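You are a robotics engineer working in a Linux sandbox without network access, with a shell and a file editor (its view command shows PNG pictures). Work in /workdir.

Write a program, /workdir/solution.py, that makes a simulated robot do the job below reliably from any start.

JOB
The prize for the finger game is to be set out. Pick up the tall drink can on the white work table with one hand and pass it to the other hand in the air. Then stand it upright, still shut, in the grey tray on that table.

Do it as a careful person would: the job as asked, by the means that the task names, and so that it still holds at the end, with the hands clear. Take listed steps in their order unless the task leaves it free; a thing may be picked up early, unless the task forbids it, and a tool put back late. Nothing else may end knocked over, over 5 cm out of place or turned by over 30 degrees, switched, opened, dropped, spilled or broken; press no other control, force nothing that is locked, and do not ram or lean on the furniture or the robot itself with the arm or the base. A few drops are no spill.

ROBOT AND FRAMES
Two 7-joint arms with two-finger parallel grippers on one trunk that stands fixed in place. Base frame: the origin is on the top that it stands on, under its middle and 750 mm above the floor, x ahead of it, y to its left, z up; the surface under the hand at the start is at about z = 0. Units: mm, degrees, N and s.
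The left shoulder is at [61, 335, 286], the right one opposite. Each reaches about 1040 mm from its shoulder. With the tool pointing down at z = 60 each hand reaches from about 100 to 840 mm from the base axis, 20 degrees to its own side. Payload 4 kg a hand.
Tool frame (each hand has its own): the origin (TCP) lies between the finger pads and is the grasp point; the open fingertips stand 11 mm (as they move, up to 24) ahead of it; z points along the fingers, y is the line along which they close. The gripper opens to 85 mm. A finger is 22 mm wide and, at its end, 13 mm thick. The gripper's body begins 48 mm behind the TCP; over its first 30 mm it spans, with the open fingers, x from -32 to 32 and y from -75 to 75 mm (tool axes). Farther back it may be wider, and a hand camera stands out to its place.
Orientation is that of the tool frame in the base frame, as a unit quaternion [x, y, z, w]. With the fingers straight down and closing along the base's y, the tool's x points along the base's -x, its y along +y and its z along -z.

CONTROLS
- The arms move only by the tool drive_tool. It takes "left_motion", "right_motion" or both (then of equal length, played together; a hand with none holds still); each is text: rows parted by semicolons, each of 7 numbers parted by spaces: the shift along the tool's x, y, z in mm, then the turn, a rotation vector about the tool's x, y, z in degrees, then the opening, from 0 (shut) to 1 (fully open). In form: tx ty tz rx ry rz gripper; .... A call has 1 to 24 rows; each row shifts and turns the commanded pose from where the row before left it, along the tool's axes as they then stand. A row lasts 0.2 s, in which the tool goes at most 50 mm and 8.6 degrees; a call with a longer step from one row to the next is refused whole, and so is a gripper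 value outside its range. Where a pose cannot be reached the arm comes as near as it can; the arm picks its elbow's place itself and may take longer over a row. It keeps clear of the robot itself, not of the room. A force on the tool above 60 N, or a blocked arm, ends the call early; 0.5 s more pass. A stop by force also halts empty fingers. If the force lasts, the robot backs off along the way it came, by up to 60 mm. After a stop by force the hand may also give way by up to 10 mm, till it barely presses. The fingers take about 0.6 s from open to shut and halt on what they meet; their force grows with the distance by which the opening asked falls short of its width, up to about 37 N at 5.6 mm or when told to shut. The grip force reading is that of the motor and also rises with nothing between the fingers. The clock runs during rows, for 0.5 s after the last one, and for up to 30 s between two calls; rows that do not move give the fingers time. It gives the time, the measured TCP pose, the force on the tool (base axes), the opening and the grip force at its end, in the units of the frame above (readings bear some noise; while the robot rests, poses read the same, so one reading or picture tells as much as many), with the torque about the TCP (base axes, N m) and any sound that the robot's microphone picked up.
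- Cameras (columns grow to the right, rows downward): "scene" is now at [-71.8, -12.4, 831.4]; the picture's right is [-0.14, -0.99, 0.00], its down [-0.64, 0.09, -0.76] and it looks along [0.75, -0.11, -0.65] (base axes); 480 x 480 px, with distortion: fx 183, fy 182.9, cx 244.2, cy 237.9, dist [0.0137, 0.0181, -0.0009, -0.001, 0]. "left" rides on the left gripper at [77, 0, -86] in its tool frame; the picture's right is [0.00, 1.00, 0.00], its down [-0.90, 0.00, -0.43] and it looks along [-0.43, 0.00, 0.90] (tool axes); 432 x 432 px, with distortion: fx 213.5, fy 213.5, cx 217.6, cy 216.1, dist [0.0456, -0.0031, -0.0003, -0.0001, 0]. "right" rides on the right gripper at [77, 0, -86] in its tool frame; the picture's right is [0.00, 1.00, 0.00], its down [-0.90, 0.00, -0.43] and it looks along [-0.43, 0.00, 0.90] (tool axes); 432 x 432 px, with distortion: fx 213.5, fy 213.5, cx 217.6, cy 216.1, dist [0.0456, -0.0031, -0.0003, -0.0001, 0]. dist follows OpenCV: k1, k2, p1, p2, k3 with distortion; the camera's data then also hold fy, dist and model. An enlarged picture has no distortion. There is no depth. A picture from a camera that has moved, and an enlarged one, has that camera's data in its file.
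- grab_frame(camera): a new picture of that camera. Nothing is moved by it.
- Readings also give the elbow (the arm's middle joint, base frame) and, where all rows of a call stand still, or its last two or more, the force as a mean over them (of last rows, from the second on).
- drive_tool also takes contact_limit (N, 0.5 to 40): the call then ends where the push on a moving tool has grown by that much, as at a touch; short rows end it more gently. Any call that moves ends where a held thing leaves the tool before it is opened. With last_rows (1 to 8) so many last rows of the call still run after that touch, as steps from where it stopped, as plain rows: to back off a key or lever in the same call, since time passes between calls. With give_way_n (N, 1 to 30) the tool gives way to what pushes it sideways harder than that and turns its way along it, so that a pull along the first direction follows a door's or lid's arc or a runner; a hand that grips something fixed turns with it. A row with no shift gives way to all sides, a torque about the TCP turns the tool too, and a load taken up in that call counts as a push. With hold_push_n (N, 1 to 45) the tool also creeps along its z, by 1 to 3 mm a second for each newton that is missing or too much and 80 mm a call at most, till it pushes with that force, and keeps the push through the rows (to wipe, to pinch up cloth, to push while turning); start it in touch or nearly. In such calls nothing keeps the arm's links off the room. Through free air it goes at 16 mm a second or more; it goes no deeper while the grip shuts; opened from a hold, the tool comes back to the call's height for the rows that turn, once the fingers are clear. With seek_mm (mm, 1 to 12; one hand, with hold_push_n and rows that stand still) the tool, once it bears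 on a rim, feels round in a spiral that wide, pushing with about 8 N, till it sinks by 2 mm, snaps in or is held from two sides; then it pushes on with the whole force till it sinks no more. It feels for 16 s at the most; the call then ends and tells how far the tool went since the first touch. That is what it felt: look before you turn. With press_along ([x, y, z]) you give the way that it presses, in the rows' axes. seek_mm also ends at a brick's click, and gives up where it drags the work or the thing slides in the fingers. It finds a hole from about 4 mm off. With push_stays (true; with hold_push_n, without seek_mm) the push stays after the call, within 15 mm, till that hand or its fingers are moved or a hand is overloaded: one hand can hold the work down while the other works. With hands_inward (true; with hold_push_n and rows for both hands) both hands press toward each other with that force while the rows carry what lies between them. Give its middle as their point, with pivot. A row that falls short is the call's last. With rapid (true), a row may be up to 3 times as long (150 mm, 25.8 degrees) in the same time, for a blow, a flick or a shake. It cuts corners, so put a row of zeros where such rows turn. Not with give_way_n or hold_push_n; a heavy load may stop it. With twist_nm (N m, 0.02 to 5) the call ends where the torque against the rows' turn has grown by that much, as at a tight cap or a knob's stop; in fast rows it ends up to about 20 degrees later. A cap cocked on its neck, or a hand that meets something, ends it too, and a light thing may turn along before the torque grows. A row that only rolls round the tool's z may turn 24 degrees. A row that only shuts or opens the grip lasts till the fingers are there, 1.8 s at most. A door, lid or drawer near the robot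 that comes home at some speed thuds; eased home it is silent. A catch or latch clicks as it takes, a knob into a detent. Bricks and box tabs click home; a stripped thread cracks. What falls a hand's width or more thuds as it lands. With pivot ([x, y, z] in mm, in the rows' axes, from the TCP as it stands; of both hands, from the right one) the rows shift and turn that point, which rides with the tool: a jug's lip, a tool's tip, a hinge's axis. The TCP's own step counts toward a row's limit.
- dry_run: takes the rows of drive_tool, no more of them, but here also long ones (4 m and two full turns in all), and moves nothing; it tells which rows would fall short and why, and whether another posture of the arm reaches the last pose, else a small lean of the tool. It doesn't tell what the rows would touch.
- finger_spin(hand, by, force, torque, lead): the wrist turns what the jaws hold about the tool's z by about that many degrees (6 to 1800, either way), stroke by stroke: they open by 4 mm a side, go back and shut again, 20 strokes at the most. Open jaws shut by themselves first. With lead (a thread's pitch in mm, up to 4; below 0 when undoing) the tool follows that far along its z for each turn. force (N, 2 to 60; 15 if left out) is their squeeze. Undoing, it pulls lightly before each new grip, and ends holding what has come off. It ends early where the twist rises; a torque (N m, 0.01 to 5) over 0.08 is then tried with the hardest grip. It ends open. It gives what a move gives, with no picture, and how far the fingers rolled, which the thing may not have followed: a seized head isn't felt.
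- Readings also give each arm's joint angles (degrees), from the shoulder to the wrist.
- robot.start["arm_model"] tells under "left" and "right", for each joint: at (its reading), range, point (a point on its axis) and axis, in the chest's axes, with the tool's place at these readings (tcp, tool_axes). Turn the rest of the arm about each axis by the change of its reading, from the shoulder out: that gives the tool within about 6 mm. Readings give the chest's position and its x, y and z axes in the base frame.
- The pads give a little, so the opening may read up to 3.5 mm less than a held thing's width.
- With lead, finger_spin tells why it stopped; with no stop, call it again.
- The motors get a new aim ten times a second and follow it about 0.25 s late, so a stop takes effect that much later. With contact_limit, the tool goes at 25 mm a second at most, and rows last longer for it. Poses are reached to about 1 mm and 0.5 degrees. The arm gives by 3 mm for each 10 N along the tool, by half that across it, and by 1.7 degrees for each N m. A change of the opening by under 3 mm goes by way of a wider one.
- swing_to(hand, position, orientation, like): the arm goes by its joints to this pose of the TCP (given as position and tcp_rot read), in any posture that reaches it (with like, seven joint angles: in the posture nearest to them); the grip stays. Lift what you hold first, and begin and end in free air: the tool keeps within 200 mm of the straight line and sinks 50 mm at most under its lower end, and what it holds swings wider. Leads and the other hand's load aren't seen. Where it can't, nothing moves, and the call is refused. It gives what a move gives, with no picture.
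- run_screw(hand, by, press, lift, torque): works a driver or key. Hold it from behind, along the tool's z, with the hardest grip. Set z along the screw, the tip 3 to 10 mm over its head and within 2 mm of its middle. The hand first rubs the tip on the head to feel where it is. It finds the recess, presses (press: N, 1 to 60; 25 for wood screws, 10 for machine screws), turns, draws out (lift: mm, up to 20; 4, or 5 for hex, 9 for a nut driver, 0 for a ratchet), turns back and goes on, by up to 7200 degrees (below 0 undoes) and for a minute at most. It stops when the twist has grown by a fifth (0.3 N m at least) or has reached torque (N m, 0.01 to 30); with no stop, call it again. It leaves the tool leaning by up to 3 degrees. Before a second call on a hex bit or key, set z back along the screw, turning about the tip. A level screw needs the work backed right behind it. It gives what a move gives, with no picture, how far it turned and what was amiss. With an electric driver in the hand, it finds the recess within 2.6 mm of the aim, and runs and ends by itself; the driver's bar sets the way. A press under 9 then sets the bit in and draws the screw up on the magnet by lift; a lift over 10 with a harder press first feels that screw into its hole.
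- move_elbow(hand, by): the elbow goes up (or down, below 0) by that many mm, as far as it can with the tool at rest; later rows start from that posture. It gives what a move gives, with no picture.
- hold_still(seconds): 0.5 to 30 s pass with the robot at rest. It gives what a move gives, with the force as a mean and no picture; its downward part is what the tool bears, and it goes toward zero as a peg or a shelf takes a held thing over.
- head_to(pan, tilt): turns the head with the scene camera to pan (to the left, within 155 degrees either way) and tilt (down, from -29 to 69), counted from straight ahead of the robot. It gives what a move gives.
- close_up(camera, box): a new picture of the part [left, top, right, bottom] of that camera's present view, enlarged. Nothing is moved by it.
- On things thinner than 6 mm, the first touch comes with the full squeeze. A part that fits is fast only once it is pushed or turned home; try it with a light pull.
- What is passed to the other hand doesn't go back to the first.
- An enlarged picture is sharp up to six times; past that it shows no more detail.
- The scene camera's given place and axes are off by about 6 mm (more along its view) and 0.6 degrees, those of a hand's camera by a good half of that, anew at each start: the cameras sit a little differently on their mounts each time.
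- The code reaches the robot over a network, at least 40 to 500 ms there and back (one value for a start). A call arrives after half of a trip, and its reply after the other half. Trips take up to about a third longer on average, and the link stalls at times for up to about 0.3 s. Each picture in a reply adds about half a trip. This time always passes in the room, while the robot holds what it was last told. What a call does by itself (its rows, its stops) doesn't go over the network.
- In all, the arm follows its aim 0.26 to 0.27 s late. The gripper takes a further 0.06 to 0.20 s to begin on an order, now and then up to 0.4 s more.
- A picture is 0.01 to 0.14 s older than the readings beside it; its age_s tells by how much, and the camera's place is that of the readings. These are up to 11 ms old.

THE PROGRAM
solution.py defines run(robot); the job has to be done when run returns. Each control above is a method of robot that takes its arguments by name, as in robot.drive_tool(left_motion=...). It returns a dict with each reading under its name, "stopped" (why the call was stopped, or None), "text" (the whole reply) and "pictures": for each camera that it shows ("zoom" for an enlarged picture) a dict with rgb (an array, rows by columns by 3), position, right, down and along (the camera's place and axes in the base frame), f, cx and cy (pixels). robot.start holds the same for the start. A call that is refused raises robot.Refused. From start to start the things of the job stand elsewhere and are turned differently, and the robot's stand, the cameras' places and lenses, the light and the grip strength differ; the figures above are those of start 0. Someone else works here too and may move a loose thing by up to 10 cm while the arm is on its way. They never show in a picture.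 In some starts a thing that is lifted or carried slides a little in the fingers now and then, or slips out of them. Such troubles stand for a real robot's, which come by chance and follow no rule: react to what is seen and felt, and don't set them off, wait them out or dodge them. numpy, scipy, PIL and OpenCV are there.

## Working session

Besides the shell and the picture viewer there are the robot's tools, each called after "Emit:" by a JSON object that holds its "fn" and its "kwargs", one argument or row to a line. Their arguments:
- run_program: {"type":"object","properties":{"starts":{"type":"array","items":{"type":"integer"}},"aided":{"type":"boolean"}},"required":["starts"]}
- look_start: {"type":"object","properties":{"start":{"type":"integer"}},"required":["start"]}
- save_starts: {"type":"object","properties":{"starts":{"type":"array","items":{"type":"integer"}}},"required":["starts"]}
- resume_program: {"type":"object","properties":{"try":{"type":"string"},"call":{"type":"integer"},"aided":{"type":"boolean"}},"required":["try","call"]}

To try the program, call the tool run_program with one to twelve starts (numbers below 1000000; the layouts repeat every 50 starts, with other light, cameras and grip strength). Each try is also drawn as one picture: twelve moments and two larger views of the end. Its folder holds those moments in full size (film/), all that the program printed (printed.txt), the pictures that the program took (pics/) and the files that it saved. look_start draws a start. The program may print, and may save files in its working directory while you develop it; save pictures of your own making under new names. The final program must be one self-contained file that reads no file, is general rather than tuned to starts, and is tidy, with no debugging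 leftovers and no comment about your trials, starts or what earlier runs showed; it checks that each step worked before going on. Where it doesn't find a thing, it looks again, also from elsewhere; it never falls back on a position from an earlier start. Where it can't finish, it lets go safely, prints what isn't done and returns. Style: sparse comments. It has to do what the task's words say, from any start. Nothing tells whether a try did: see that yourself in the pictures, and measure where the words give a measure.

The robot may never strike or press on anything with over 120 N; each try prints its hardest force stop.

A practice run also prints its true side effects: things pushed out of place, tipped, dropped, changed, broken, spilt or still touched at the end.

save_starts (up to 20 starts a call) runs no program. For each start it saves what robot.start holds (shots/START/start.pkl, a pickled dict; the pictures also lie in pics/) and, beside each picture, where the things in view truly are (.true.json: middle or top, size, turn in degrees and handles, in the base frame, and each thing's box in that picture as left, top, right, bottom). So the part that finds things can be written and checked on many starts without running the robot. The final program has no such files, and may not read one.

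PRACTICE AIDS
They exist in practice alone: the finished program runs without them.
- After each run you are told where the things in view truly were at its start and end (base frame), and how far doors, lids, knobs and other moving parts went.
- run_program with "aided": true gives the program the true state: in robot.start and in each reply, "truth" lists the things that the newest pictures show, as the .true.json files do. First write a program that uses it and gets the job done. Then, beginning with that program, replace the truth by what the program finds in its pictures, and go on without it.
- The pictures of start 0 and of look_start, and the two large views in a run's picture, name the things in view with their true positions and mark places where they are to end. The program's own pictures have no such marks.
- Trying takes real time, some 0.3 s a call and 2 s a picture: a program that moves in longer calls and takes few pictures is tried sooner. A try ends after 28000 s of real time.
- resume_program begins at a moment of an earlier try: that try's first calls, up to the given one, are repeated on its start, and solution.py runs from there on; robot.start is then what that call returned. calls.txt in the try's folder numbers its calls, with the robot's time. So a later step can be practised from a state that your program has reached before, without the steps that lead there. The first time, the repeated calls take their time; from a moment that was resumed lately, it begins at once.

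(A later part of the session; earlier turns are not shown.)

View /workdir/pics/h0.png

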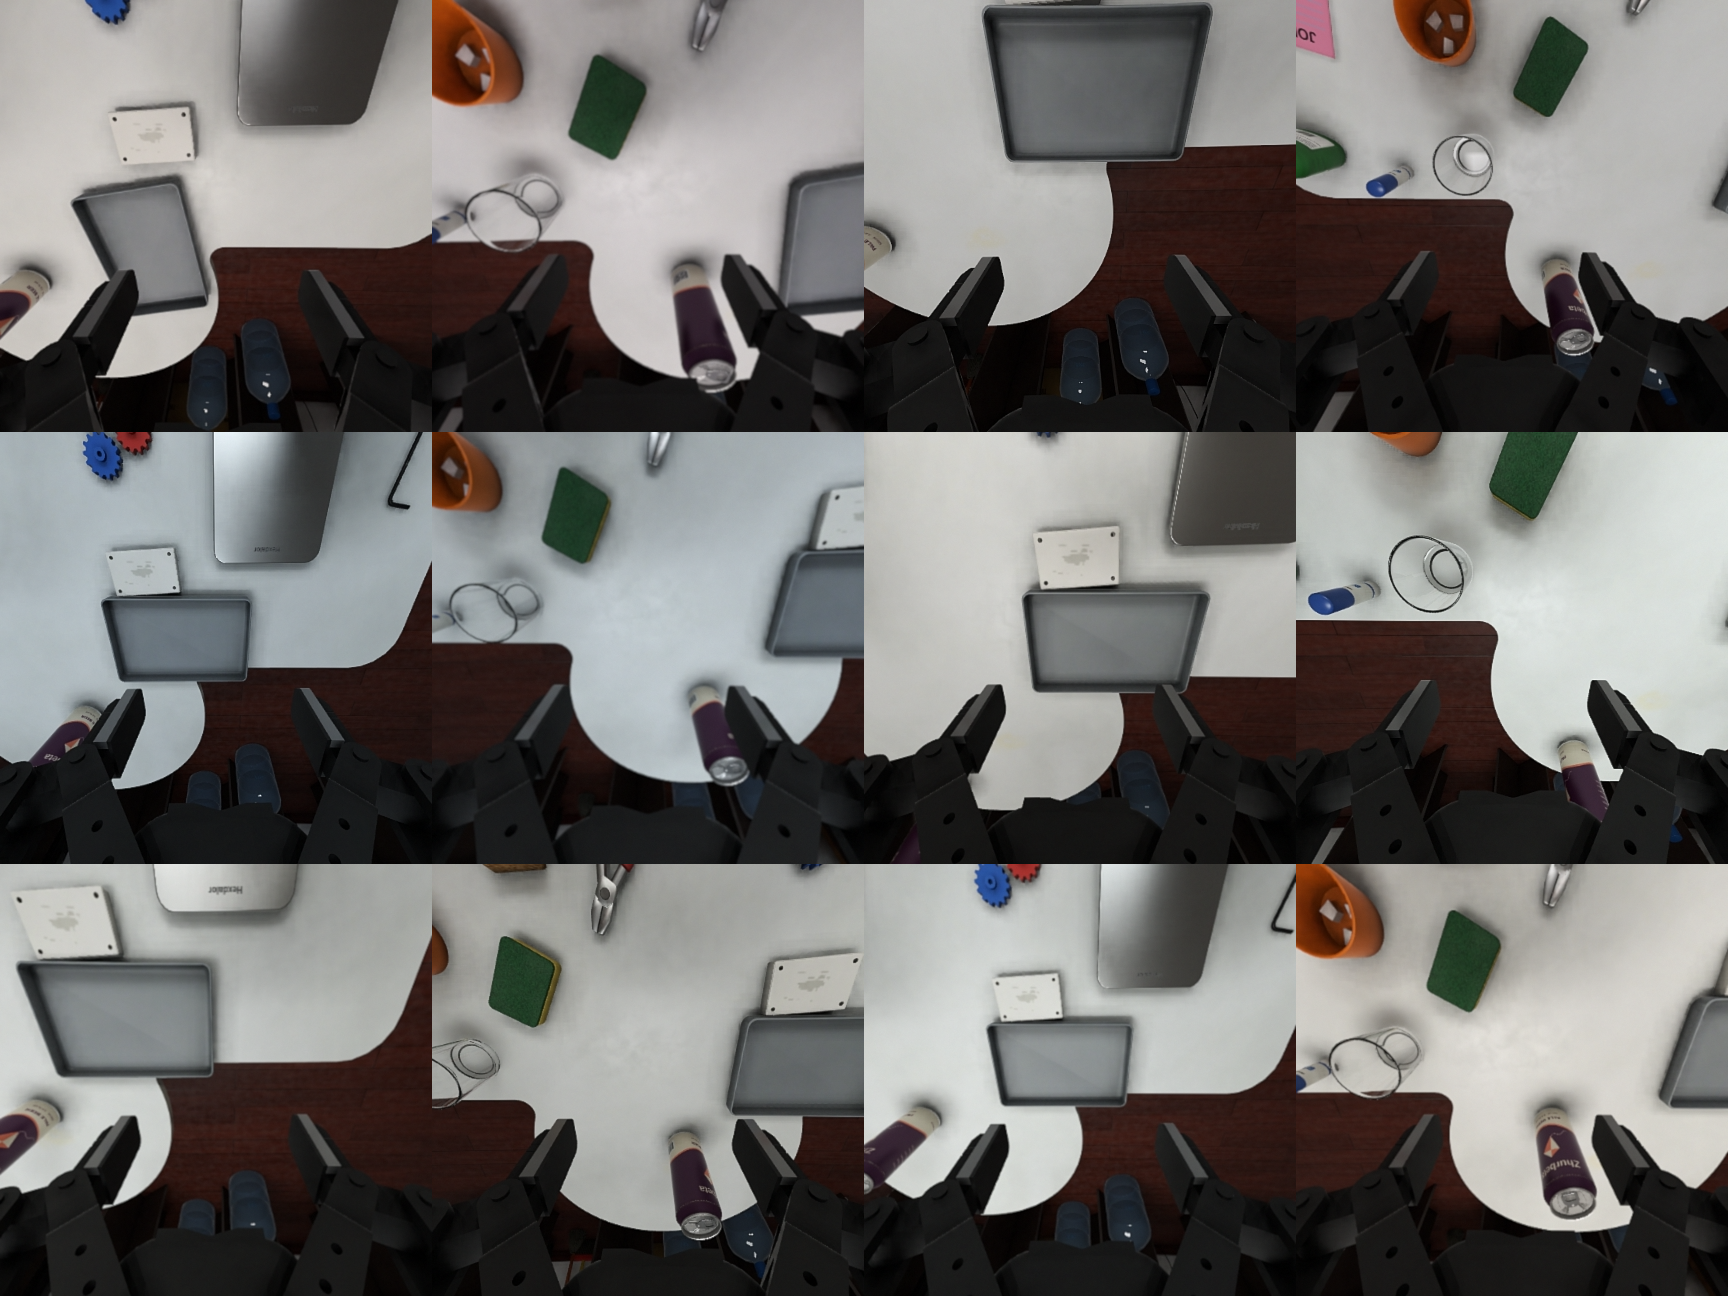

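```bash
mkdir -p /workdir/dev; cd /workdir/dev; cat > kin.py <<'E'
import numpy as np,pickle
from scipy.spatial.transform import Rotation as Rot
from scipy.optimize import least_squares
s=pickle.load(open('/workdir/shots/0/start.pkl','rb'))
def fk(hand,q):
    m=s['arm_model'][hand]; R=np.eye(3); t=np.zeros(3); pts=[]
    for i in range(7):
        a=np.array(m['axis'][i]);p=np.array(m['point'][i])
        pts.append(R@p+t+[0,0,285.8])
        Ri=Rot.from_rotvec(a/np.linalg.norm(a)*np.radians(q[i]-m['at'][i])).as_matrix()
        t=R@(p-Ri@p)+t; R=R@Ri
    return R@np.array(m['tcp'])+t+[0,0,285.8],R@np.array(m['tool_axes']).T,pts
def ori(h,p):
    h,p=np.radians([h,p])
    z=np.array([np.cos(h)*np.cos(p),np.sin(h)*np.cos(p),-np.sin(p)])
    x=np.array([np.cos(h)*np.sin(p),np.sin(h)*np.sin(p),np.cos(p)])
    return np.c_[x,np.cross(z,x),z]
def ik(hand,P,R,q0=None):
    m=s['arm_model'][hand]; rg=np.array(m['range'])
    if q0 is None: q0=np.array(m['at']); q0[6]-=180
    def f(q):
        p,r,pts=fk(hand,q)
        return np.r_[p-P,Rot.from_matrix(r@R.T).as_rotvec()*300,0.003*(pts[3][2]-750),0.001*(q-q0)]
    r=least_squares(f,q0,bounds=(rg[:,0]+3,rg[:,1]-3),max_nfev=60)
    return r.x,np.linalg.norm(r.fun[:6]),fk(hand,r.x)[2][3]
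if __name__=='__main__':
    np.set_printoptions(precision=0,suppress=True,linewidth=200)
    for c in [(550,-274),(601,-274),(640,-200),(680,-40),(750,-289),(893,-166),(830,40),(900,0)]:
        rad=np.degrees(np.arctan2(c[1]+335,c[0]-61))
        for pit in (20,30,40):
            for dh in (0,25):
                R=ori(rad+dh,pit); out=[]
                for back in (0,120):
                    q,e,el=ik('right',np.array([*c,125])-back*R[:,2],R)
                    out.append(f'{e:4.0f} {q} el{el}')
                print(c,pit,dh,*out)
    print('left')
    for c in [(510,111),(510,211),(560,211),(532,0),(590,27),(593,126),(450,250)]:
        for h in (-45,-60,-75,-90):
            R=ori(h,10); out=[]
            for back in (0,100):
                q,e,el=ik('left',np.array([*c,73])-back*R[:,2],R)
                out.append(f'{e:4.0f} {q} el{el}')
            print(c,h,*out)
E
python3 kin.py
```

```text
(550, -274) 20 0   41 [-43. 110. -86. 142.  -5. -95. 102.] el[ 343. -610.  149.]  135 [-60.  50. -85. 142. -46. -48.  72.] el[ 211. -610.  562.]
(550, -274) 20 25    0 [-38.  56. -20. 140.  47. -65.  23.] el[ 333. -548.  520.]   24 [-92.  79. -72. 142.   3. -13.  88.] el[  34. -742.  370.]
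(550, -274) 30 0   23 [-41.  88. -86. 142. -30. -91.  84.] el[ 371. -613.  308.]   87 [-56.  36. -85. 142. -59. -44.  68.] el[ 184. -537.  631.]
(550, -274) 30 25    0 [-37.  47. -25. 138.  41. -49.  17.] el[ 300. -516.  577.]   14 [-86.  56. -73. 142.  11. -12.  60.] el[  76. -676.  525.]
(550, -274) 40 0    0 [  2.  34.  -5. 142.  -1. -45.   3.] el[ 292. -327.  637.]   36 [-59.  30. -86. 142. -65. -37.  70.] el[ 154. -509.  655.]
(550, -274) 40 25    0 [-34.  38. -27. 134.  40. -31.   7.] el[ 271. -479.  618.]    0 [-70.  26. -52. 139.  77. -21. -24.] el[ 112. -500.  667.]
(601, -274) 20 0    0 [  2.  54.  -4. 142.   1. -86.   4.] el[ 402. -326.  532.]   99 [-47.  70. -86. 142. -38. -76.  76.] el[ 322. -623.  438.]
(601, -274) 20 25    0 [-28.  53. -14. 132.  47. -65.  11.] el[ 354. -496.  537.]    1 [-81.  75. -67. 142.  15. -26.  72.] el[ 112. -731.  404.]
(601, -274) 30 0    0 [  6.  43.   1. 139.   2. -62.  -1.] el[ 346. -305.  594.]   55 [-48.  53. -86. 142. -51. -65.  69.] el[ 275. -585.  543.]
(601, -274) 30 25    0 [-31.  46. -21. 130.  43. -45.   8.] el[ 316. -489.  580.]    0 [-61.  37. -40. 139.  58. -35.   5.] el[ 176. -555.  622.]
(601, -274) 40 0    0 [  6.  35.   1. 133.   2. -38.  -2.] el[ 299. -309.  631.]    6 [-51.  45. -85. 142. -57. -55.  69.] el[ 236. -562.  590.]
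(601, -274) 40 25    0 [-14.  37.  -4. 126.  56. -37. -17.] el[ 302. -398.  623.]    0 [-60.  28. -47. 132.  76. -19. -27.] el[ 150. -502.  659.]
(640, -200) 20 0    0 [ 13.  52.   1. 133.   1. -75.  -1.] el[ 385. -262.  544.]   56 [-36.  86. -86. 142. -24. -90.  83.] el[ 394. -583.  322.]
(640, -200) 20 25    0 [-16.  53. -10. 123.  47. -61.   3.] el[ 381. -427.  540.]    0 [-41.  47. -22. 136.  59. -57.  10.] el[ 290. -535.  572.]
(640, -200) 30 0    0 [ 13.  43.   1. 130.   2. -53.  -1.] el[ 343. -271.  592.]   18 [-37.  66. -85. 142. -42. -78.  72.] el[ 358. -569.  463.]
(640, -200) 30 25    0 [-14.  46. -12. 121.  48. -44.  -5.] el[ 350. -409.  581.]    0 [-46.  38. -36. 132.  58. -34.  -1.] el[ 234. -519.  619.]
(640, -200) 40 0    0 [ 15.  37.   4. 124.   5. -31.  -5.] el[ 307. -269.  621.]    0 [ 10.  18.  -2. 137.   1. -25.  -0.] el[ 191. -312.  685.]
(640, -200) 40 25    0 [-13.  41. -15. 116.  57. -27. -19.] el[ 325. -397.  606.]    0 [-49.  34. -50. 124.  77. -12. -29.] el[ 204. -508.  639.]
(680, -40) 20 0    0 [  -7.   67.  -47.  115.  172.   62. -134.] el[ 441. -382.  457.]    0 [  -5.   55.  -42.  137.  172.   75. -146.] el[ 399. -369.  532.]
(680, -40) 20 25    0 [ -3.  56. -16. 107.  48. -48.  -4.] el[ 409. -351.  520.]    0 [-23.  50. -28. 122.  56. -46.   3.] el[ 353. -462.  558.]
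(680, -40) 30 0    0 [  13.   48.  -16.  112.  172.   40. -163.] el[ 366. -262.  566.]    0 [   9.   35.  -21.  131.  171.   45. -163.] el[ 295. -300.  634.]
(680, -40) 30 25    0 [  3.  50. -12. 104.  55. -35. -18.] el[ 382. -321.  557.]    0 [-22.  42. -33. 118.  61. -28. -12.] el[ 314. -442.  602.]
(680, -40) 40 0    0 [  17.   44.  -12.  106.  165.   20. -159.] el[ 339. -251.  590.]    0 [   4.   29.  -27.  120.  148.   20. -142.] el[ 261. -321.  655.]
(680, -40) 40 25    0 [  4.  47. -13.  99.  76. -21. -42.] el[ 364. -313.  576.]    0 [-30.  44. -54. 109. -15.   3.  62.] el[ 305. -479.  594.]
(750, -289) 20 0    0 [  4.  53.   1. 115.   1. -58.  -1.] el[ 396. -313.  539.]    0 [  3.  44.   1. 137.   2. -71.  -1.] el[ 354. -318.  586.]
(750, -289) 20 25    0 [-19.  56.  -9. 106.  49. -51.  -9.] el[ 385. -449.  525.]    0 [-45.  51. -29. 121.  55. -45.   3.] el[ 285. -563.  555.]
(750, -289) 30 0    0 [  4.  47.   1. 111.   2. -39.  -2.] el[ 368. -314.  572.]    0 [  3.  33.   1. 130.   2. -43.  -1.] el[ 287. -322.  640.]
(750, -289) 30 25    0 [-22.  51. -16. 103.  55. -32. -16.] el[ 361. -456.  551.]    0 [-45.  43. -34. 116.  61. -27. -12.] el[ 256. -533.  598.]
(750, -289) 40 0    0 [  4.  43.   2. 105.   5. -18.  -5.] el[ 349. -313.  592.]    0 [  5.  26.   2. 120.   6. -16.  -6.] el[ 247. -320.  663.]
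(750, -289) 40 25    0 [-19.  47. -16.  97.  78. -19. -43.] el[ 351. -434.  571.]    0 [-50.  44. -53. 108. -15.   3.  62.] el[ 238. -557.  592.]
(893, -166) 20 0    0 [ 12.  62.   2.  82.   2. -34.  -3.] el[ 425. -260.  484.]    0 [ 12.  49.   1. 107.   1. -46.  -2.] el[ 374. -272.  560.]
(893, -166) 20 25    0 [ -6.  66. -10.  71.  65. -35. -36.] el[ 442. -374.  456.]    0 [-22.  57. -23.  92.  65. -35. -21.] el[ 383. -469.  517.]
(893, -166) 30 0    0 [ 12.  59.   2.  77.   5. -15.  -6.] el[ 413. -261.  504.]    0 [ 12.  43.   2. 100.   4. -23.  -4.] el[ 344. -276.  592.]
(893, -166) 30 25    0 [-17.  69. -39.  66. -49.   9.  98.] el[ 435. -448.  437.]    0 [-33.  61. -52.  85. -35.   4.  91.] el[ 363. -537.  492.]
(893, -166) 40 0    0 [  9.  58.  -4.  68.  26.   5. -23.] el[ 414. -280.  507.]    0 [ 10.  41.  -1.  88.  31.   0. -30.] el[ 335. -287.  602.]
(893, -166) 40 25    0 [ -7.  64. -23.  58. -27.  21.  63.] el[ 435. -384.  470.]    0 [-23.  53. -39.  76.  -8.  19.  51.] el[ 366. -464.  541.]
(830, 40) 20 0    0 [  13.   65.  -23.   80.  172.   34. -153.] el[ 432. -248.  464.]    0 [   8.   54.  -27.  105.  172.   47. -154.] el[ 396. -291.  536.]
(830, 40) 20 25    0 [  5.  68. -19.  69.  69. -30. -33.] el[ 449. -304.  445.]    0 [ -5.  56. -18.  91.  65. -38. -24.] el[ 407. -365.  521.]
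(830, 40) 30 0    0 [  21.   60.   -9.   75.  167.   15. -160.] el[ 402. -206.  497.]    0 [  14.   46.  -18.   98.  163.   24. -153.] el[ 352. -264.  581.]
(830, 40) 30 25    0 [ -2.  70. -40.  64. -41.   9.  91.] el[ 454. -350.  432.]    0 [-18.  62. -53.  84. -21.   4.  77.] el[ 408. -453.  488.]
(830, 40) 40 0    0 [ 22.  59.  -8.  66.  43.   7. -37.] el[ 398. -203.  502.]    0 [ 14.  44. -20.  86.  89.  11. -80.] el[ 344. -268.  590.]
(830, 40) 40 25    0 [  1.  70. -44.  56.  19.  21.  32.] el[ 454. -333.  433.]    0 [-10.  56. -45.  74.   8.  19.  39.] el[ 399. -397.  526.]
(900, 0) 20 0    0 [  14.   68.  -16.   67.  172.   25. -158.] el[ 441. -244.  442.]    0 [   6.   56.  -24.   95.  171.   40. -154.] el[ 407. -298.  522.]
(900, 0) 20 25    0 [  3.  73. -18.  54.  85. -27. -51.] el[ 462. -313.  409.]    0 [ -4.  59. -13.  80.  70. -37. -35.] el[ 420. -358.  503.]
(900, 0) 30 0    0 [  18.   65.   -8.   61.  153.    7. -146.] el[ 425. -219.  463.]    0 [  13.   49.  -14.   88.  160.   18. -152.] el[ 371. -265.  561.]
(900, 0) 30 25    0 [ -4.  78. -50.  48.   7.  16.  51.] el[ 469. -363.  378.]    0 [-18.  66. -52.  73.   2.  10.  54.] el[ 421. -454.  463.]
(900, 0) 40 0    0 [ 15.  67. -17.  50.  39.  17. -25.] el[ 434. -235.  454.]    0 [ 12.  49. -18.  75.  58.  12. -48.] el[ 370. -271.  564.]
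(900, 0) 40 25    0 [  9.  72. -16.  37. -25.  33.  55.] el[ 456. -276.  418.]    0 [ -2.  56. -24.  62. -26.  27.  61.] el[ 406. -347.  524.]
left
(510, 111) -45    0 [   1.   76.    1.  138.   45. -105.   23.] el[468. 326. 389.]   18 [-81. 123. -63. 142.  -8. -26. 138.] el[104. 683.  61.]
(510, 111) -60    0 [-14.  71.  -7. 127.  68. -80.  19.] el[444. 433. 423.]    0 [-42.  71. -17. 132.  86. -63.  23.] el[352. 601. 422.]
(510, 111) -75    0 [-39.  78. -37. 113. 103. -43.  -1.] el[377. 592. 374.]    0 [-54.  76. -38. 113. 124. -45. -16.] el[296. 662. 391.]
(510, 111) -90    0 [-50. 104. -74.  97.  15.  39.  99.] el[314. 653. 193.]    0 [-48.  79. -42.  93. -34.  60. 140.] el[333. 638. 372.]
(510, 211) -45    0 [-22.  74.   1. 135.  66. -92.  26.] el[433. 486. 403.]    0 [-46.  73.  -0. 139.  85. -81.  33.] el[338. 621. 410.]
(510, 211) -60    0 [-42.  72. -20. 122.  89. -61.  13.] el[354. 602. 414.]    0 [-57.  69. -19. 122. 108. -61.   4.] el[267. 663. 438.]
(510, 211) -75    0 [-48.  76. -33. 107. 121. -52. -15.] el[326. 639. 391.]    0 [-58.  72. -29. 103. 133. -62. -24.] el[268. 671. 418.]
(510, 211) -90    0 [-55.  90. -57.  92. -11.  53. 123.] el[296. 678. 291.]    0 [-59.  85. -52.  83. -14.  70. 126.] el[267. 694. 328.]
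(560, 211) -45    0 [-20.  71.  -1. 127.  63. -87.  17.] el[431. 472. 426.]    0 [-41.  70.  -3. 133.  80. -80.  23.] el[356. 591. 433.]
(560, 211) -60    0 [-42.  73. -25. 114.  91. -56.   4.] el[356. 602. 410.]    0 [-62.  74. -33. 115. 114. -49.  -8.] el[244. 689. 407.]
(560, 211) -75    0 [-43.  75. -30.  98. 120. -56. -21.] el[354. 610. 395.]    0 [-54.  74. -31.  95. -47.  63. 150.] el[291. 661. 405.]
(560, 211) -90    0 [-50.  92. -61.  81.  -9.  58. 118.] el[322. 659. 275.]    0 [-48.  80. -37.  73. -31.  79. 134.] el[334. 641. 361.]
(532, 0) -45    0 [  21.   72.   -3.  130.   22. -100.   11.] el[434. 189. 417.]   11 [-45. 123. -65. 142.  19. -58. 111.] el[304. 589.  62.]
(532, 0) -60    0 [ 12.  69.   1. 123.  47. -89.   9.] el[446. 253. 434.]    0 [ -7.  70.  -3. 133.  63. -87.  22.] el[451. 383. 433.]
(532, 0) -75    0 [ -6.  70. -15. 111.  75. -66.   4.] el[452. 377. 430.]    0 [-37.  76. -39. 115.  98. -42.   1.] el[381. 582. 388.]
(532, 0) -90    0 [-16.  76. -30.  95. 109. -54. -19.] el[449. 450. 393.]    0 [-41.  87. -57.  95. -26.  42. 130.] el[370. 614. 313.]
(590, 27) -45    0 [ 16.  69.   1. 123.  29. -91.   5.] el[440. 226. 434.]    0 [   5.   72.    1.  138.   41. -103.   18.] el[458. 303. 418.]
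(590, 27) -60    0 [  5.  68.  -0. 114.  54. -81.   2.] el[450. 298. 441.]    0 [-21.  69. -17. 123.  69. -68.  16.] el[423. 478. 440.]
(590, 27) -75    0 [-17.  74. -27.  99.  89. -54.  -7.] el[444. 454. 404.]    0 [-50.  94. -65. 103. -23.  22. 129.] el[323. 658. 262.]
(590, 27) -90    0 [-34. 102. -75.  82.   6.  38. 103.] el[398. 568. 207.]    0 [-34.  81. -43.  81. -39.  58. 136.] el[401. 566. 356.]
(593, 126) -45    0 [ -2.  70.   1. 124.  46. -90.  10.] el[454. 346. 432.]    0 [-19.  70.  -0. 135.  62. -92.  23.] el[434. 461. 428.]
(593, 126) -60    0 [-22.  71. -17. 112.  74. -65.   6.] el[427. 480. 428.]    0 [-39.  69. -21. 118.  89. -61.   6.] el[359. 584. 437.]
(593, 126) -75    0 [-31.  75. -30.  97. 107. -53. -17.] el[406. 544. 395.]    0 [-47.  76. -38.  97. 127. -53. -28.] el[332. 634. 390.]
(593, 126) -90    0 [-38.  89. -54.  79. -24.  53. 126.] el[388. 593. 301.]    0 [-40.  80. -38.  74. -36.  71. 134.] el[375. 599. 359.]
(450, 250) -45    0 [-38.  77.   1. 140.  79. -87.  37.] el[383. 584. 377.]    0 [-63.  73.   1. 140. 100. -72.  33.] el[241. 690. 407.]
(450, 250) -60    0 [-47.  72. -11. 127.  97. -66.  17.] el[326. 628. 418.]    0 [-79.  74. -31. 123. 130. -48.  -9.] el[130. 727. 406.]
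(450, 250) -75    0 [-55.  74. -28. 113. 125. -55. -11.] el[286. 665. 404.]    0 [-62.  69. -21. 107. 135. -69. -18.] el[237. 681. 436.]
(450, 250) -90    0 [-38.  70. -11. 100. 128. -77. -15.] el[369. 577. 430.]    0 [-68.  84. -50.  89. -11.  72. 128.] el[211. 719. 338.]
```

```bash
cd /workdir; cat > dev/base.py <<'E'
import numpy as np, cv2, pickle
from scipy.spatial.transform import Rotation as Rot
UP=np.array([0,0,1.])
def aim(h,p):
    h,p=np.radians([h,p])
    z=np.array([np.cos(h)*np.cos(p),np.sin(h)*np.cos(p),-np.sin(p)])
    x=np.array([np.cos(h)*np.sin(p),np.sin(h)*np.sin(p),np.cos(p)])
    return np.c_[x,np.cross(z,x),z]
class B:
    def __init__(s,robot):
        s.robot=robot; s.r=dict(robot.start); s.grip={'left':1.,'right':1.}; s.truth={}; s.n=0; s.note(robot.start,'start')
    def note(s,r,tag):
        s.r.update(r)
        t=r.get('truth')
        if t:
            for th in (t['things'] if isinstance(t,dict) else t): s.truth[th['name']]=th
        f=lambda k: np.round(s.r[k],1).tolist()
        print(f"[{tag}] t={s.r['time']} stop={r.get('stopped')} pics={list(r.get('pictures',{}))}")
        for h in ('left','right'): print('   ',h,f(h+'_position'),'F',f(h+'_wrist_force'),'T',s.r[h+'_wrist_torque'],'op',f(h+'_opening'),'gf',f(h+'_gripper_force'),'q',f(h+'_joint angles'))
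        c=s.truth.get('beer can')
        if c: print('    can',c.get('centre'),c.get('tilt'))
        return r
    def pose(s,h): return np.array(s.r[h+'_position'],float),Rot.from_quat(s.r[h+'_tcp_rot']).as_matrix()
    def rows(s,h,p,R,step=35,turn=7,n=None):
        p0,R0=s.pose(h); rv=Rot.from_matrix(R0.T@R).as_rotvec()
        n=n or max(1,int(np.ceil(max(np.linalg.norm(p-p0)/step,np.degrees(np.linalg.norm(rv))/turn))))
        out=[]
        for i in range(n):
            Ri=R0@Rot.from_rotvec(rv*i/n).as_matrix()
            out.append(np.r_[Ri.T@(p-p0)/n,np.degrees(rv)/n,s.grip[h]])
        return out
    def txt(s,rows): return '; '.join(' '.join(f'{v:.3f}' for v in r) for r in rows)
    def move(s,h,p,R,tag='',step=35,turn=7,**kw):
        rows=s.rows(h,np.array(p,float),R,step,turn)
        for i in range(0,len(rows),24):
            r=s.note(s.robot.drive_tool(**{h+'_motion':s.txt(rows[i:i+24])},**kw),h+' '+tag)
            if r['stopped']: break
        pp,RR=s.pose(h); print('    err',np.round(pp-p,1),round(np.degrees(Rot.from_matrix(RR@R.T).magnitude()),1))
        return r
    def fingers(s,h,g,n=4,**kw):
        s.grip[h]=g
        return s.note(s.robot.drive_tool(**{h+'_motion':s.txt([[0]*6+[g]]*n)},**kw),h+f' grip {g}')
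    def swing(s,h,p,R,like):
        return s.note(s.robot.swing_to(hand=h,position=list(map(float,p)),orientation=Rot.from_matrix(R).as_quat().tolist(),like=like),h+' swing')
    def snap(s,cam,tag):
        r=s.robot.grab_frame(camera=cam); s.note(r,'snap '+tag)
        pickle.dump({'pic':r['pictures'][cam],'truth':r.get('truth'),'r':{k:v for k,v in s.r.items() if k not in('pictures','arm_model')}},open(f'{tag}_{cam}.pkl','wb'))
        return r['pictures'][cam]
E
cat dev/base.py > solution.py; cat >> solution.py <<'E'
def run(robot):
    b=B(robot)
    print(type(robot.start['truth']), str(robot.start['truth'])[:300])
    for h in ('right','left'):
        p,R=b.pose(h); b.move(h,[p[0],p[1],330],R,'up')
    b.swing('right',[560,-270,320],aim(35,30),[-25,35,-20,130,45,-50,0])
    b.swing('left',[500,250,300],aim(-55,20),[-25,45,-10,125,70,-60,10])
    b.snap('scene','a'); b.snap('right','a'); b.snap('left','a')
    c=np.array(b.truth['beer can']['centre']); 
    rad=np.degrees(np.arctan2(c[1]+335,c[0]-61))
    R=aim(rad+20,25); g=np.array([c[0],c[1],126.])
    pre=g-110*R[:,2]
    print(robot.dry_run(right_motion=b.txt(b.rows('right',pre,R,n=1))))
    b.move('right',pre+[0,0,60],R,'pre0'); b.snap('right','b')
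    b.move('right',pre,R,'pre'); b.snap('right','c')
    b.move('right',g-50*R[:,2],R,'near',step=20); b.snap('right','d')
    b.move('right',g,R,'in',step=10,contact_limit=4); b.snap('right','e')
    print(b.fingers('right',0.)['text']); b.snap('right','f')
    b.move('right',g+[0,0,60],R,'lift',step=15); print(b.note(robot.hold_still(seconds=0.5),'hold')['text']);b.snap('right','g')
    H=np.array([560,-60,60.])
    Rr=aim(80,25); Rl=aim(-70,10)
    b.move('right',H+[0,0,126],Rr,'carry',step=25,turn=5); b.snap('right','h')
    gl=H+[0,0,66]
    b.move('left',gl-120*Rl[:,2],Rl,'pre'); b.snap('left','i'); b.snap('scene','i')
    b.move('left',gl,Rl,'in',step=10,contact_limit=4); b.snap('left','j')
    b.fingers('left',0.); b.snap('scene','k')
    b.fingers('right',1.); b.note(robot.hold_still(seconds=0.5),'hold')
    b.move('right',H+[0,0,126]-120*Rr[:,2],Rr,'back',step=20); b.snap('right','l'); b.snap('left','l'); b.snap('scene','l')
    t=np.array(b.truth['print tray']['top'])
    Rl=aim(-60,10)
    b.move('left',t+[0,0,66+57],Rl,'carry',step=25); b.snap('left','m')
    b.move('left',t+[0,0,66-10],Rl,'down',step=5,contact_limit=4)
    b.note(robot.hold_still(seconds=0.5),'hold')
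    b.fingers('left',1.)
    p,_=b.pose('left')
    b.move('left',p-110*Rl[:,2]+[0,0,10],Rl,'back',step=15); b.snap('left','n'); b.snap('scene','n')
E
```

```text
(no output)
```

Emit:
{"fn": "run_program", "kwargs": {
  "starts": [0],
  "aided": true
}}

```text
start 0: the program ran to its end; ended at 82 s after 44 calls; force stops 0; side effects: none; picture: runs/004_start0/film.png
truly, at the start (base frame, mm): beer can middle [718.0, -169.0, 84.0], turned 156.0 degrees; print tray top [560.0, 111.0, 3.0], turned -90.0 degrees; ring pull middle [718.0, -170.0, 165.0], turned 156.0 degrees; printed block middle [435.0, 60.0, 11.0], turned -86.0 degrees; sponge middle [435.0, -335.0, 16.0]; kitchen scale middle [310.0, 260.0, 9.0], turned -90.0 degrees; printed gear middle [288.0, 25.0, 9.0], turned -73.0 degrees; printed gear middle [260.0, 70.0, 9.0], turned -90.0 degrees; kitchen scale tare button middle [224.0, 205.0, 19.0], slid to -0.0 (shut 0.0, open 2.0); printed gear middle [240.0, 18.0, 9.0], turned -56.0 degrees; tumbler middle [550.0, -450.0, 46.0], turned -90.0 degrees; pliers middle [288.0, -208.0, 8.0], turned -20.0 degrees; sanding block middle [260.0, -320.0, 15.0], turned 5.0 degrees; scrap cup middle [390.0, -470.0, 33.0], turned -90.0 degrees; support scrap middle [407.0, -470.0, 10.0], turned -10.0 degrees; support scrap middle [382.0, -484.0, 10.0], turned -50.0 degrees
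truly, at the end (base frame, mm): beer can middle [560.0, 111.0, 88.0], turned -144.0 degrees; print tray top [560.0, 111.0, 3.0], turned -90.0 degrees; ring pull middle [561.0, 111.0, 169.0], turned -144.0 degrees; printed block middle [435.0, 60.0, 11.0], turned -86.0 degrees; kitchen scale middle [310.0, 260.0, 9.0], turned -90.0 degrees; kitchen scale tare button middle [224.0, 205.0, 19.0], slid to -0.0 (shut 0.0, open 2.0); sponge middle [435.0, -335.0, 16.0]; printed gear middle [260.0, 70.0, 9.0], turned -90.0 degrees; printed gear middle [288.0, 25.0, 9.0], turned -73.0 degrees; hex key middle [300.0, 460.0, 3.0], turned -10.0 degrees; printed gear middle [240.0, 18.0, 9.0], turned -56.0 degrees; tumbler middle [550.0, -450.0, 46.0], turned -90.0 degrees; pliers middle [288.0, -208.0, 8.0], turned -20.0 degrees; sanding block middle [260.0, -320.0, 15.0], turned 5.0 degrees; scrap cup middle [390.0, -470.0, 33.0], turned -90.0 degrees; glue stick middle [580.0, -570.0, 49.0], turned -90.0 degrees
truly, parts that move: kitchen scale tare button slides from 0 (shut) to 2 (open) mm: -0 at the start, -0 to -0 on the way, -0 at the end
61.3, -10.8, 122.2, 68.4, -72.3, 6.2]
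    right [540.7, -167.7, 236.2] F [1.7, -0.6, 1.2] T [-0.01, -0.03, -0.04] op 85.0 gf 0.0 q [-29.3, 40.3, -21.7, 104.5, 117.8, -61.8, -44.4]
    can [560.0, 110.0, 143.0] 1
[left down] t=73.4 stop=stopped in row 13 (left hand): the force on the tool changed by as much as was asked; the commanded pose now lies on the row's line, as far along as the tool got pics=[]
    left [560.9, 110.4, 74.9] F [-0.7, -0.6, 1.0] T [-0.03, -0.1, -0.02] op 62.0 gf 33.5 q [-15.0, 69.6, -9.6, 118.6, 68.5, -74.5, 10.8]
    right [540.7, -167.7, 236.2] F [0.7, 0.2, 0.5] T [0.0, 0.0, 0.02] op 85.0 gf 0.0 q [-29.3, 40.3, -21.7, 104.5, 117.8, -61.8, -44.4]
    can [560.0, 111.0, 88.0] 0
    err [ 0.9 -0.6 15.9] 0.4
[hold] t=74.8 stop=None pics=[]
    left [560.8, 110.4, 74.9] F [0.2, 0.3, -0.2] T [-0.04, -0.09, -0.01] op 62.0 gf 34.2 q [-15.0, 69.6, -9.6, 118.6, 68.4, -74.5, 10.8]
    right [540.7, -167.7, 236.2] F [-0.7, -1.7, -0.3] T [0.01, -0.02, -0.01] op 85.0 gf 0.1 q [-29.3, 40.3, -21.7, 104.5, 117.8, -61.8, -44.4]
    can [560.0, 111.0, 88.0] 0
[left grip 1.0] t=77.8 stop=None pics=[]
    left [559.9, 111.2, 73.5] F [0.3, -0.4, -0.2] T [-0.01, 0.0, 0.02] op 85.1 gf 0.0 q [-15.1, 69.8, -9.6, 118.6, 68.6, -74.6, 11.0]
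    right [540.7, -167.7, 236.2] F [-0.1, 0.2, -0.7] T [0.02, 0.02, -0.02] op 85.0 gf 0.0 q [-29.3, 40.3, -21.7, 104.5, 117.8, -61.8, -44.4]
    can [560.0, 111.0, 88.0] 0
[left back] t=80.3 stop=None pics=[]
    left [506.5, 205.9, 103.7] F [0.3, 0.3, -0.2] T [0.01, 0.01, -0.03] op 85.1 gf 0.1 q [-27.2, 64.6, -2.0, 125.2, 84.5, -79.1, 10.1]
    right [540.7, -167.6, 236.0] F [-0.8, -0.3, -1.1] T [-0.01, 0.02, -0.01] op 85.0 gf 0.0 q [-29.3, 40.3, -21.7, 104.5, 117.8, -61.8, -44.4]
    can [560.0, 111.0, 88.0] 0
    err [0.8 0.9 1.1] 0.2
[snap n] t=80.3 stop=None pics=['left']
    left [506.5, 205.9, 103.7] F [0.3, 0.3, -0.2] T [0.01, 0.01, -0.03] op 85.1 gf 0.1 q [-27.2, 64.6, -2.0, 125.2, 84.5, -79.1, 10.1]
    right [540.7, -167.6, 236.0] F [-0.8, -0.3, -1.1] T [-0.01, 0.02, -0.01] op 85.0 gf 0.0 q [-29.3, 40.3, -21.7, 104.5, 117.8, -61.8, -44.4]
    can [560.0, 111.0, 88.0] 0
[snap n] t=80.3 stop=None pics=['scene']
    left [506.5, 205.9, 103.7] F [0.3, 0.3, -0.2] T [0.01, 0.01, -0.03] op 85.1 gf 0.1 q [-27.2, 64.6, -2.0, 125.2, 84.5, -79.1, 10.1]
    right [540.7, -167.6, 236.0] F [-0.8, -0.3, -1.1] T [-0.01, 0.02, -0.01] op 85.0 gf 0.0 q [-29.3, 40.3, -21.7, 104.5, 117.8, -61.8, -44.4]
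    can [560.0, 111.0, 88.0] 0
```

View /workdir/runs/004_start0/film.png

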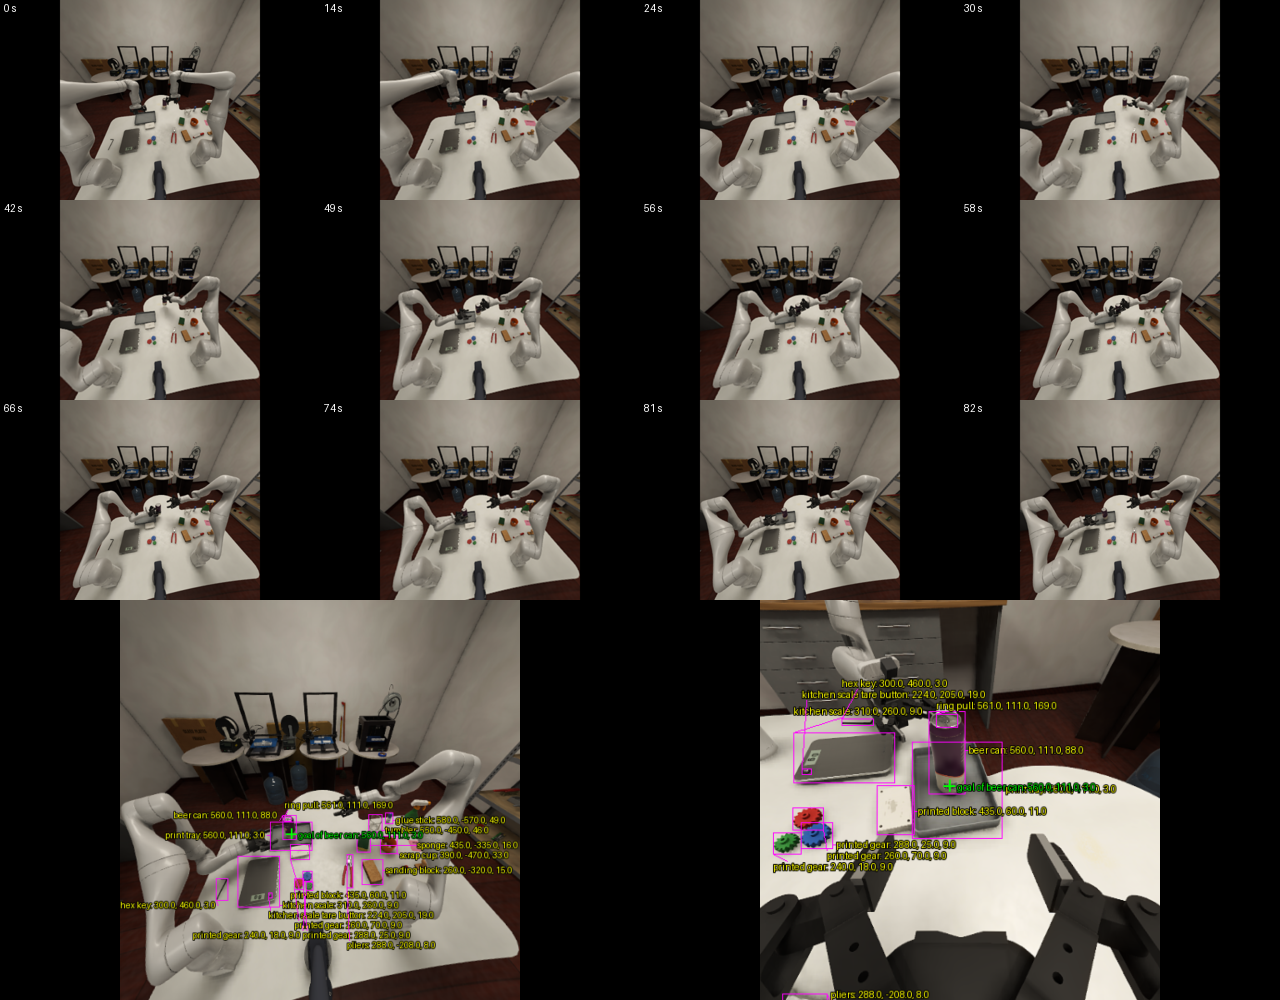

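```bash
cd /workdir/runs/004_start0; ls . pics film; grep -v -A0 "snap" printed.txt | awk '/^\[snap/{skip=1} /^\[(left|right|hold)/{skip=0} {print}' | cut -c1-200 | head -5; python3 - <<'E'
import re
t=open('printed.txt').read()
for blk in re.split(r'\n(?=\[)',t):
    if blk.startswith('[snap') and '{' not in blk: continue
    L=blk.split('\n'); h='left' if L[0].startswith('[left') else 'right' if L[0].startswith('[right') else None
    print('\n'.join(l[:400] for l in L if not (h and l.startswith('    '+('left' if h=='right' else 'right'))) and not re.match(r'(left_|right_|chest|head|time)',l)))
E
```

```text
.:
a_left.pkl
a_right.pkl
a_scene.pkl
b_right.pkl
c_right.pkl
calls.txt
d_right.pkl
e_right.pkl
f_right.pkl
film
film.png
g_right.pkl
h_right.pkl
i_left.pkl
i_scene.pkl
j_left.pkl
k_scene.pkl
l_left.pkl
l_right.pkl
l_scene.pkl
m_left.pkl
n_left.pkl
n_scene.pkl
pics
printed.txt
solution.py

film:
00_0s.png
01_14s.png
02_24s.png
03_30s.png
04_42s.png
05_49s.png
06_56s.png
07_58s.png
08_66s.png
09_74s.png
10_81s.png
11_82s.png

pics:
000_left.json
000_left.png
000_right.json
000_right.png
000_scene.json
000_scene.png
007_scene.json
007_scene.png
008_right.json
008_right.png
009_left.json
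009_left.png
012_right.json
012_right.png
015_right.json
015_right.png
017_right.json
017_right.png
020_right.json
020_right.png
022_right.json
022_right.png
026_right.json
026_right.png
028_right.json
028_right.png
031_left.json
031_left.png
032_scene.json
032_scene.png
035_left.json
035_left.png
037_scene.json
037_scene.png
042_right.json
042_right.png
043_left.json
043_left.png
044_scene.json
044_scene.png
046_left.json
046_left.png
053_left.json
053_left.png
054_scene.json
054_scene.png
[start] t=0.0 stop=None pics=['scene', 'right', 'left']
    left [439.1, 136.3, 256.5] F [0.2, 0.4, -0.6] T [-0.02, -0.02, -0.01] op 85.0 gf 0.0 q [6.3, 21.3, -28.8, 92.7, 10.8, 68.8, 142.7]
    right [501.8, -208.3, 277.8] F [-0.4, -0.1, 0.1] T [-0.01, 0.03, -0.01] op 85.5 gf 0.0 q [-17.2, 31.1, -53.6, 83.3, 25.1, 78.2, 142.5]
    can [718.0, -169.0, 84.0] 0
<class 'list'> [{'name': 'beer can', 'centre': [718.0, -169.0, 84.0], 'size': [66.0, 64.0, 168.0], 'yaw': 156.0, 'tilt': 0, 'foot_top_z': [0.0, 168.0]}, {'name': 'print tray', 'top': [560.0, 111.0, 3.
[start] t=0.0 stop=None pics=['scene', 'right', 'left']
    left [439.1, 136.3, 256.5] F [0.2, 0.4, -0.6] T [-0.02, -0.02, -0.01] op 85.0 gf 0.0 q [6.3, 21.3, -28.8, 92.7, 10.8, 68.8, 142.7]
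    right [501.8, -208.3, 277.8] F [-0.4, -0.1, 0.1] T [-0.01, 0.03, -0.01] op 85.5 gf 0.0 q [-17.2, 31.1, -53.6, 83.3, 25.1, 78.2, 142.5]
    can [718.0, -169.0, 84.0] 0
<class 'list'> [{'name': 'beer can', 'centre': [718.0, -169.0, 84.0], 'size': [66.0, 64.0, 168.0], 'yaw': 156.0, 'tilt': 0, 'foot_top_z': [0.0, 168.0]}, {'name': 'print tray', 'top': [560.0, 111.0, 3.0], 'size': [244.0, 154.0], 'yaw': -90.0}, {'name': 'ring pull', 'centre': [718.0, -170.0, 165.0], 'size': [20.0, 4
[right up] t=1.2 stop=None pics=[]
    right [502.1, -208.1, 330.3] F [0.6, 0.8, 0.2] T [0.02, 0.0, 0.0] op 85.5 gf 0.1 q [-16.7, 29.1, -54.4, 75.8, 23.4, 86.5, 144.6]
    can [718.0, -169.0, 84.0] 0
    err [0.3 0.2 0.3] 0.2
[left up] t=2.7 stop=None pics=[]
    left [437.9, 135.7, 330.4] F [1.5, 0.4, -0.4] T [0.0, 0.0, -0.03] op 85.0 gf 0.1 q [5.8, 18.3, -29.8, 82.8, 9.0, 81.2, 144.3]
    can [718.0, -169.0, 84.0] 0
    err [-1.2 -0.6  0.4] 0.2
[right swing] t=13.8 stop=None pics=[]
    right [560.1, -270.2, 320.1] F [-0.3, -0.6, -0.5] T [0.02, 0.03, -0.01] op 85.5 gf 0.0 q [-44.1, 12.6, -29.7, 124.5, 90.0, -37.2, -53.3]
    can [718.0, -169.0, 84.0] 0
[left swing] t=23.8 stop=None pics=[]
    left [500.1, 249.9, 300.1] F [0.5, -0.1, 0.6] T [0.01, -0.06, 0.0] op 85.0 gf 0.1 q [-33.1, 21.9, -3.6, 127.7, 96.6, -69.1, -32.3]
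    can [718.0, -169.0, 84.0] 0
[snap a] t=23.8 stop=None pics=['left']
    left [500.1, 249.9, 300.1] F [0.5, -0.1, 0.6] T [0.01, -0.06, 0.0] op 85.0 gf 0.1 q [-33.1, 21.9, -3.6, 127.7, 96.6, -69.1, -32.3]
    right [560.1, -270.1, 320.3] F [0.5, -0.5, 0.0] T [0.02, 0.0, 0.03] op 85.5 gf 0.0 q [-44.0, 12.6, -29.7, 124.5, 90.0, -37.2, -53.3]
    can [718.0, -169.0, 84.0] 0
{'stopped': None, 'text': 'every row is in reach', 'every row is in reach': '', 'truth': [{'name': 'beer can', 'centre': [718.0, -169.0, 84.0], 'size': [66.0, 64.0, 168.0], 'yaw': 156.0, 'tilt': 0, 'foot_top_z': [0.0, 168.0]}, {'name': 'print tray', 'top': [560.0, 111.0, 3.0], 'size': [244.0, 154.0], 'yaw': -90.0}, {'name': 'ring pull', 'centre': [718.0, -170.0, 165.0], 'size': [20.0, 42.0, 4.0], 
[right pre0] t=27.7 stop=None pics=[]
    right [635.1, -225.0, 232.0] F [0.0, -0.1, 0.4] T [0.0, -0.01, 0.01] op 85.5 gf 0.0 q [-24.0, 32.5, -20.5, 123.6, 52.1, -39.2, -14.2]
    can [718.0, -169.0, 84.0] 0
    err [-0.4  0.  -0.5] 0.4
[right pre] t=29.6 stop=None pics=[]
    right [636.3, -223.8, 172.9] F [0.9, -0.3, -0.6] T [-0.01, 0.02, 0.02] op 85.5 gf 0.0 q [-20.0, 41.7, -15.4, 125.4, 45.4, -48.3, -3.0]
    can [718.0, -169.0, 84.0] 0
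    err [0.8 1.2 0.4] 0.3
[right near] t=32.0 stop=None pics=[]
    right [680.5, -194.0, 146.8] F [0.1, 0.4, 0.1] T [-0.01, 0.0, 0.01] op 85.5 gf 0.1 q [-14.3, 47.4, -15.4, 117.7, 40.4, -45.9, -1.7]
    can [718.0, -169.0, 84.0] 0
    err [-0.   0.5 -0.3] 0.4
[right in] t=35.5 stop=None pics=[]
    right [717.4, -170.5, 125.7] F [0.1, -1.1, -0.2] T [-0.02, 0.01, 0.0] op 85.5 gf 0.0 q [-10.3, 51.7, -15.4, 110.3, 38.0, -42.3, -2.1]
    can [718.0, -169.0, 84.0] 0
    err [-0.6 -1.5 -0.3] 0.4
[right grip 0.0] t=38.1 stop=None pics=[]
    right [716.9, -170.2, 126.6] F [-2.8, 0.0, 3.1] T [-0.05, 0.11, 0.01] op 64.3 gf 37.4 q [-10.3, 51.6, -15.4, 110.3, 38.0, -42.3, -2.1]
    can [718.0, -169.0, 84.0] 0
right joints allow a turn about the tool's z of: [340.0, -310.0]
[right lift] t=40.5 stop=None pics=[]
    right [718.7, -169.4, 185.3] F [0.5, -0.1, -5.9] T [0.0, 0.01, 0.02] op 64.3 gf 36.5 q [-12.6, 44.4, -19.0, 109.9, 41.3, -35.2, -7.9]
    can [720.0, -168.0, 143.0] 0
    err [ 0.7 -0.4 -0.7] 0.4
[hold] t=41.9 stop=None pics=[]
    left [500.1, 249.8, 300.1] F [0.4, -0.3, -0.4] T [0.0, 0.02, -0.02] op 85.0 gf 0.0 q [-33.1, 21.9, -3.6, 127.7, 96.6, -69.1, -32.3]
    right [718.5, -169.1, 184.6] F [0.0, -0.1, -4.2] T [-0.01, -0.02, -0.01] op 64.3 gf 36.6 q [-12.5, 44.4, -18.9, 110.0, 41.2, -35.3, -7.8]
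    can [720.0, -168.0, 142.0] 0
[right carry] t=45.5 stop=None pics=[]
    right [560.1, -60.9, 185.2] F [1.0, -0.5, -4.8] T [-0.04, 0.0, 0.03] op 64.3 gf 36.6 q [-18.7, 48.1, -27.0, 105.0, 106.8, -47.0, -37.2]
    can [560.0, -59.0, 143.0] 0
    err [ 0.1 -0.9 -0.8] 0.3
[left pre] t=48.6 stop=None pics=[]
    left [518.2, 50.5, 146.2] F [-1.0, -0.1, -0.2] T [-0.03, 0.0, -0.01] op 85.0 gf 0.0 q [-11.2, 58.4, -13.3, 122.2, 73.4, -69.1, 3.0]
    can [560.0, -59.0, 143.0] 0
    err [-1.4 -0.5 -0.6] 0.2
[left in] t=55.4 stop=None pics=[]
    left [559.3, -60.3, 127.0] F [0.4, -0.1, 0.4] T [0.02, -0.01, 0.0] op 85.0 gf 0.1 q [1.6, 63.0, -18.3, 111.0, 60.5, -62.3, 1.6]
    can [560.0, -59.0, 143.0] 0
    err [-0.7 -0.3  1. ] 0.2
[left grip 0.0] t=57.9 stop=None pics=[]
    left [559.9, -59.2, 127.1] F [0.0, 0.6, 0.5] T [-0.02, 0.02, 0.12] op 62.3 gf 33.7 q [1.6, 63.0, -18.3, 111.3, 59.9, -62.6, 2.2]
    can [560.0, -59.0, 143.0] 0
[right grip 1.0] t=60.6 stop=None pics=[]
    right [559.9, -60.4, 185.4] F [-0.2, -0.2, 0.2] T [-0.03, 0.01, -0.02] op 85.0 gf 0.1 q [-18.5, 48.0, -26.9, 104.8, 107.1, -47.1, -37.4]
    can [560.0, -60.0, 142.0] 0
[hold] t=62.0 stop=None pics=[]
    left [559.8, -59.8, 126.0] F [-0.3, -0.7, 0.2] T [-0.02, -0.02, 0.01] op 62.3 gf 35.2 q [1.6, 63.1, -18.3, 111.1, 60.2, -62.4, 2.0]
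    right [559.9, -60.4, 185.5] F [0.5, 0.9, -0.1] T [-0.04, 0.0, -0.01] op 85.0 gf 0.1 q [-18.5, 48.0, -26.9, 104.8, 107.1, -47.1, -37.4]
    can [560.0, -60.0, 142.0] 0
[right back] t=64.3 stop=None pics=[]
    right [540.7, -168.2, 236.3] F [0.0, 0.1, 0.5] T [0.01, -0.02, 0.0] op 85.0 gf 0.0 q [-29.4, 40.2, -21.7, 104.5, 117.8, -61.8, -44.4]
    can [560.0, -60.0, 142.0] 0
    err [-0.4 -1.1 -0.4] 0.2
[left carry] t=69.2 stop=None pics=[]
    left [560.2, 110.5, 127.2] F [-0.6, -1.0, 0.2] T [-0.03, 0.03, 0.04] op 62.3 gf 34.8 q [-15.5, 61.3, -10.8, 122.2, 68.4, -72.3, 6.2]
    can [560.0, 110.0, 143.0] 1
    err [ 0.2 -0.5  1.2] 0.1
[left down] t=73.4 stop=stopped in row 13 (left hand): the force on the tool changed by as much as was asked; the commanded pose now lies on the row's line, as far along as the tool got pics=[]
    left [560.9, 110.4, 74.9] F [-0.7, -0.6, 1.0] T [-0.03, -0.1, -0.02] op 62.0 gf 33.5 q [-15.0, 69.6, -9.6, 118.6, 68.5, -74.5, 10.8]
    can [560.0, 111.0, 88.0] 0
    err [ 0.9 -0.6 15.9] 0.4
[hold] t=74.8 stop=None pics=[]
    left [560.8, 110.4, 74.9] F [0.2, 0.3, -0.2] T [-0.04, -0.09, -0.01] op 62.0 gf 34.2 q [-15.0, 69.6, -9.6, 118.6, 68.4, -74.5, 10.8]
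    right [540.7, -167.7, 236.2] F [-0.7, -1.7, -0.3] T [0.01, -0.02, -0.01] op 85.0 gf 0.1 q [-29.3, 40.3, -21.7, 104.5, 117.8, -61.8, -44.4]
    can [560.0, 111.0, 88.0] 0
[left grip 1.0] t=77.8 stop=None pics=[]
    left [559.9, 111.2, 73.5] F [0.3, -0.4, -0.2] T [-0.01, 0.0, 0.02] op 85.1 gf 0.0 q [-15.1, 69.8, -9.6, 118.6, 68.6, -74.6, 11.0]
    can [560.0, 111.0, 88.0] 0
[left back] t=80.3 stop=None pics=[]
    left [506.5, 205.9, 103.7] F [0.3, 0.3, -0.2] T [0.01, 0.01, -0.03] op 85.1 gf 0.1 q [-27.2, 64.6, -2.0, 125.2, 84.5, -79.1, 10.1]
    can [560.0, 111.0, 88.0] 0
    err [0.8 0.9 1.1] 0.2
```

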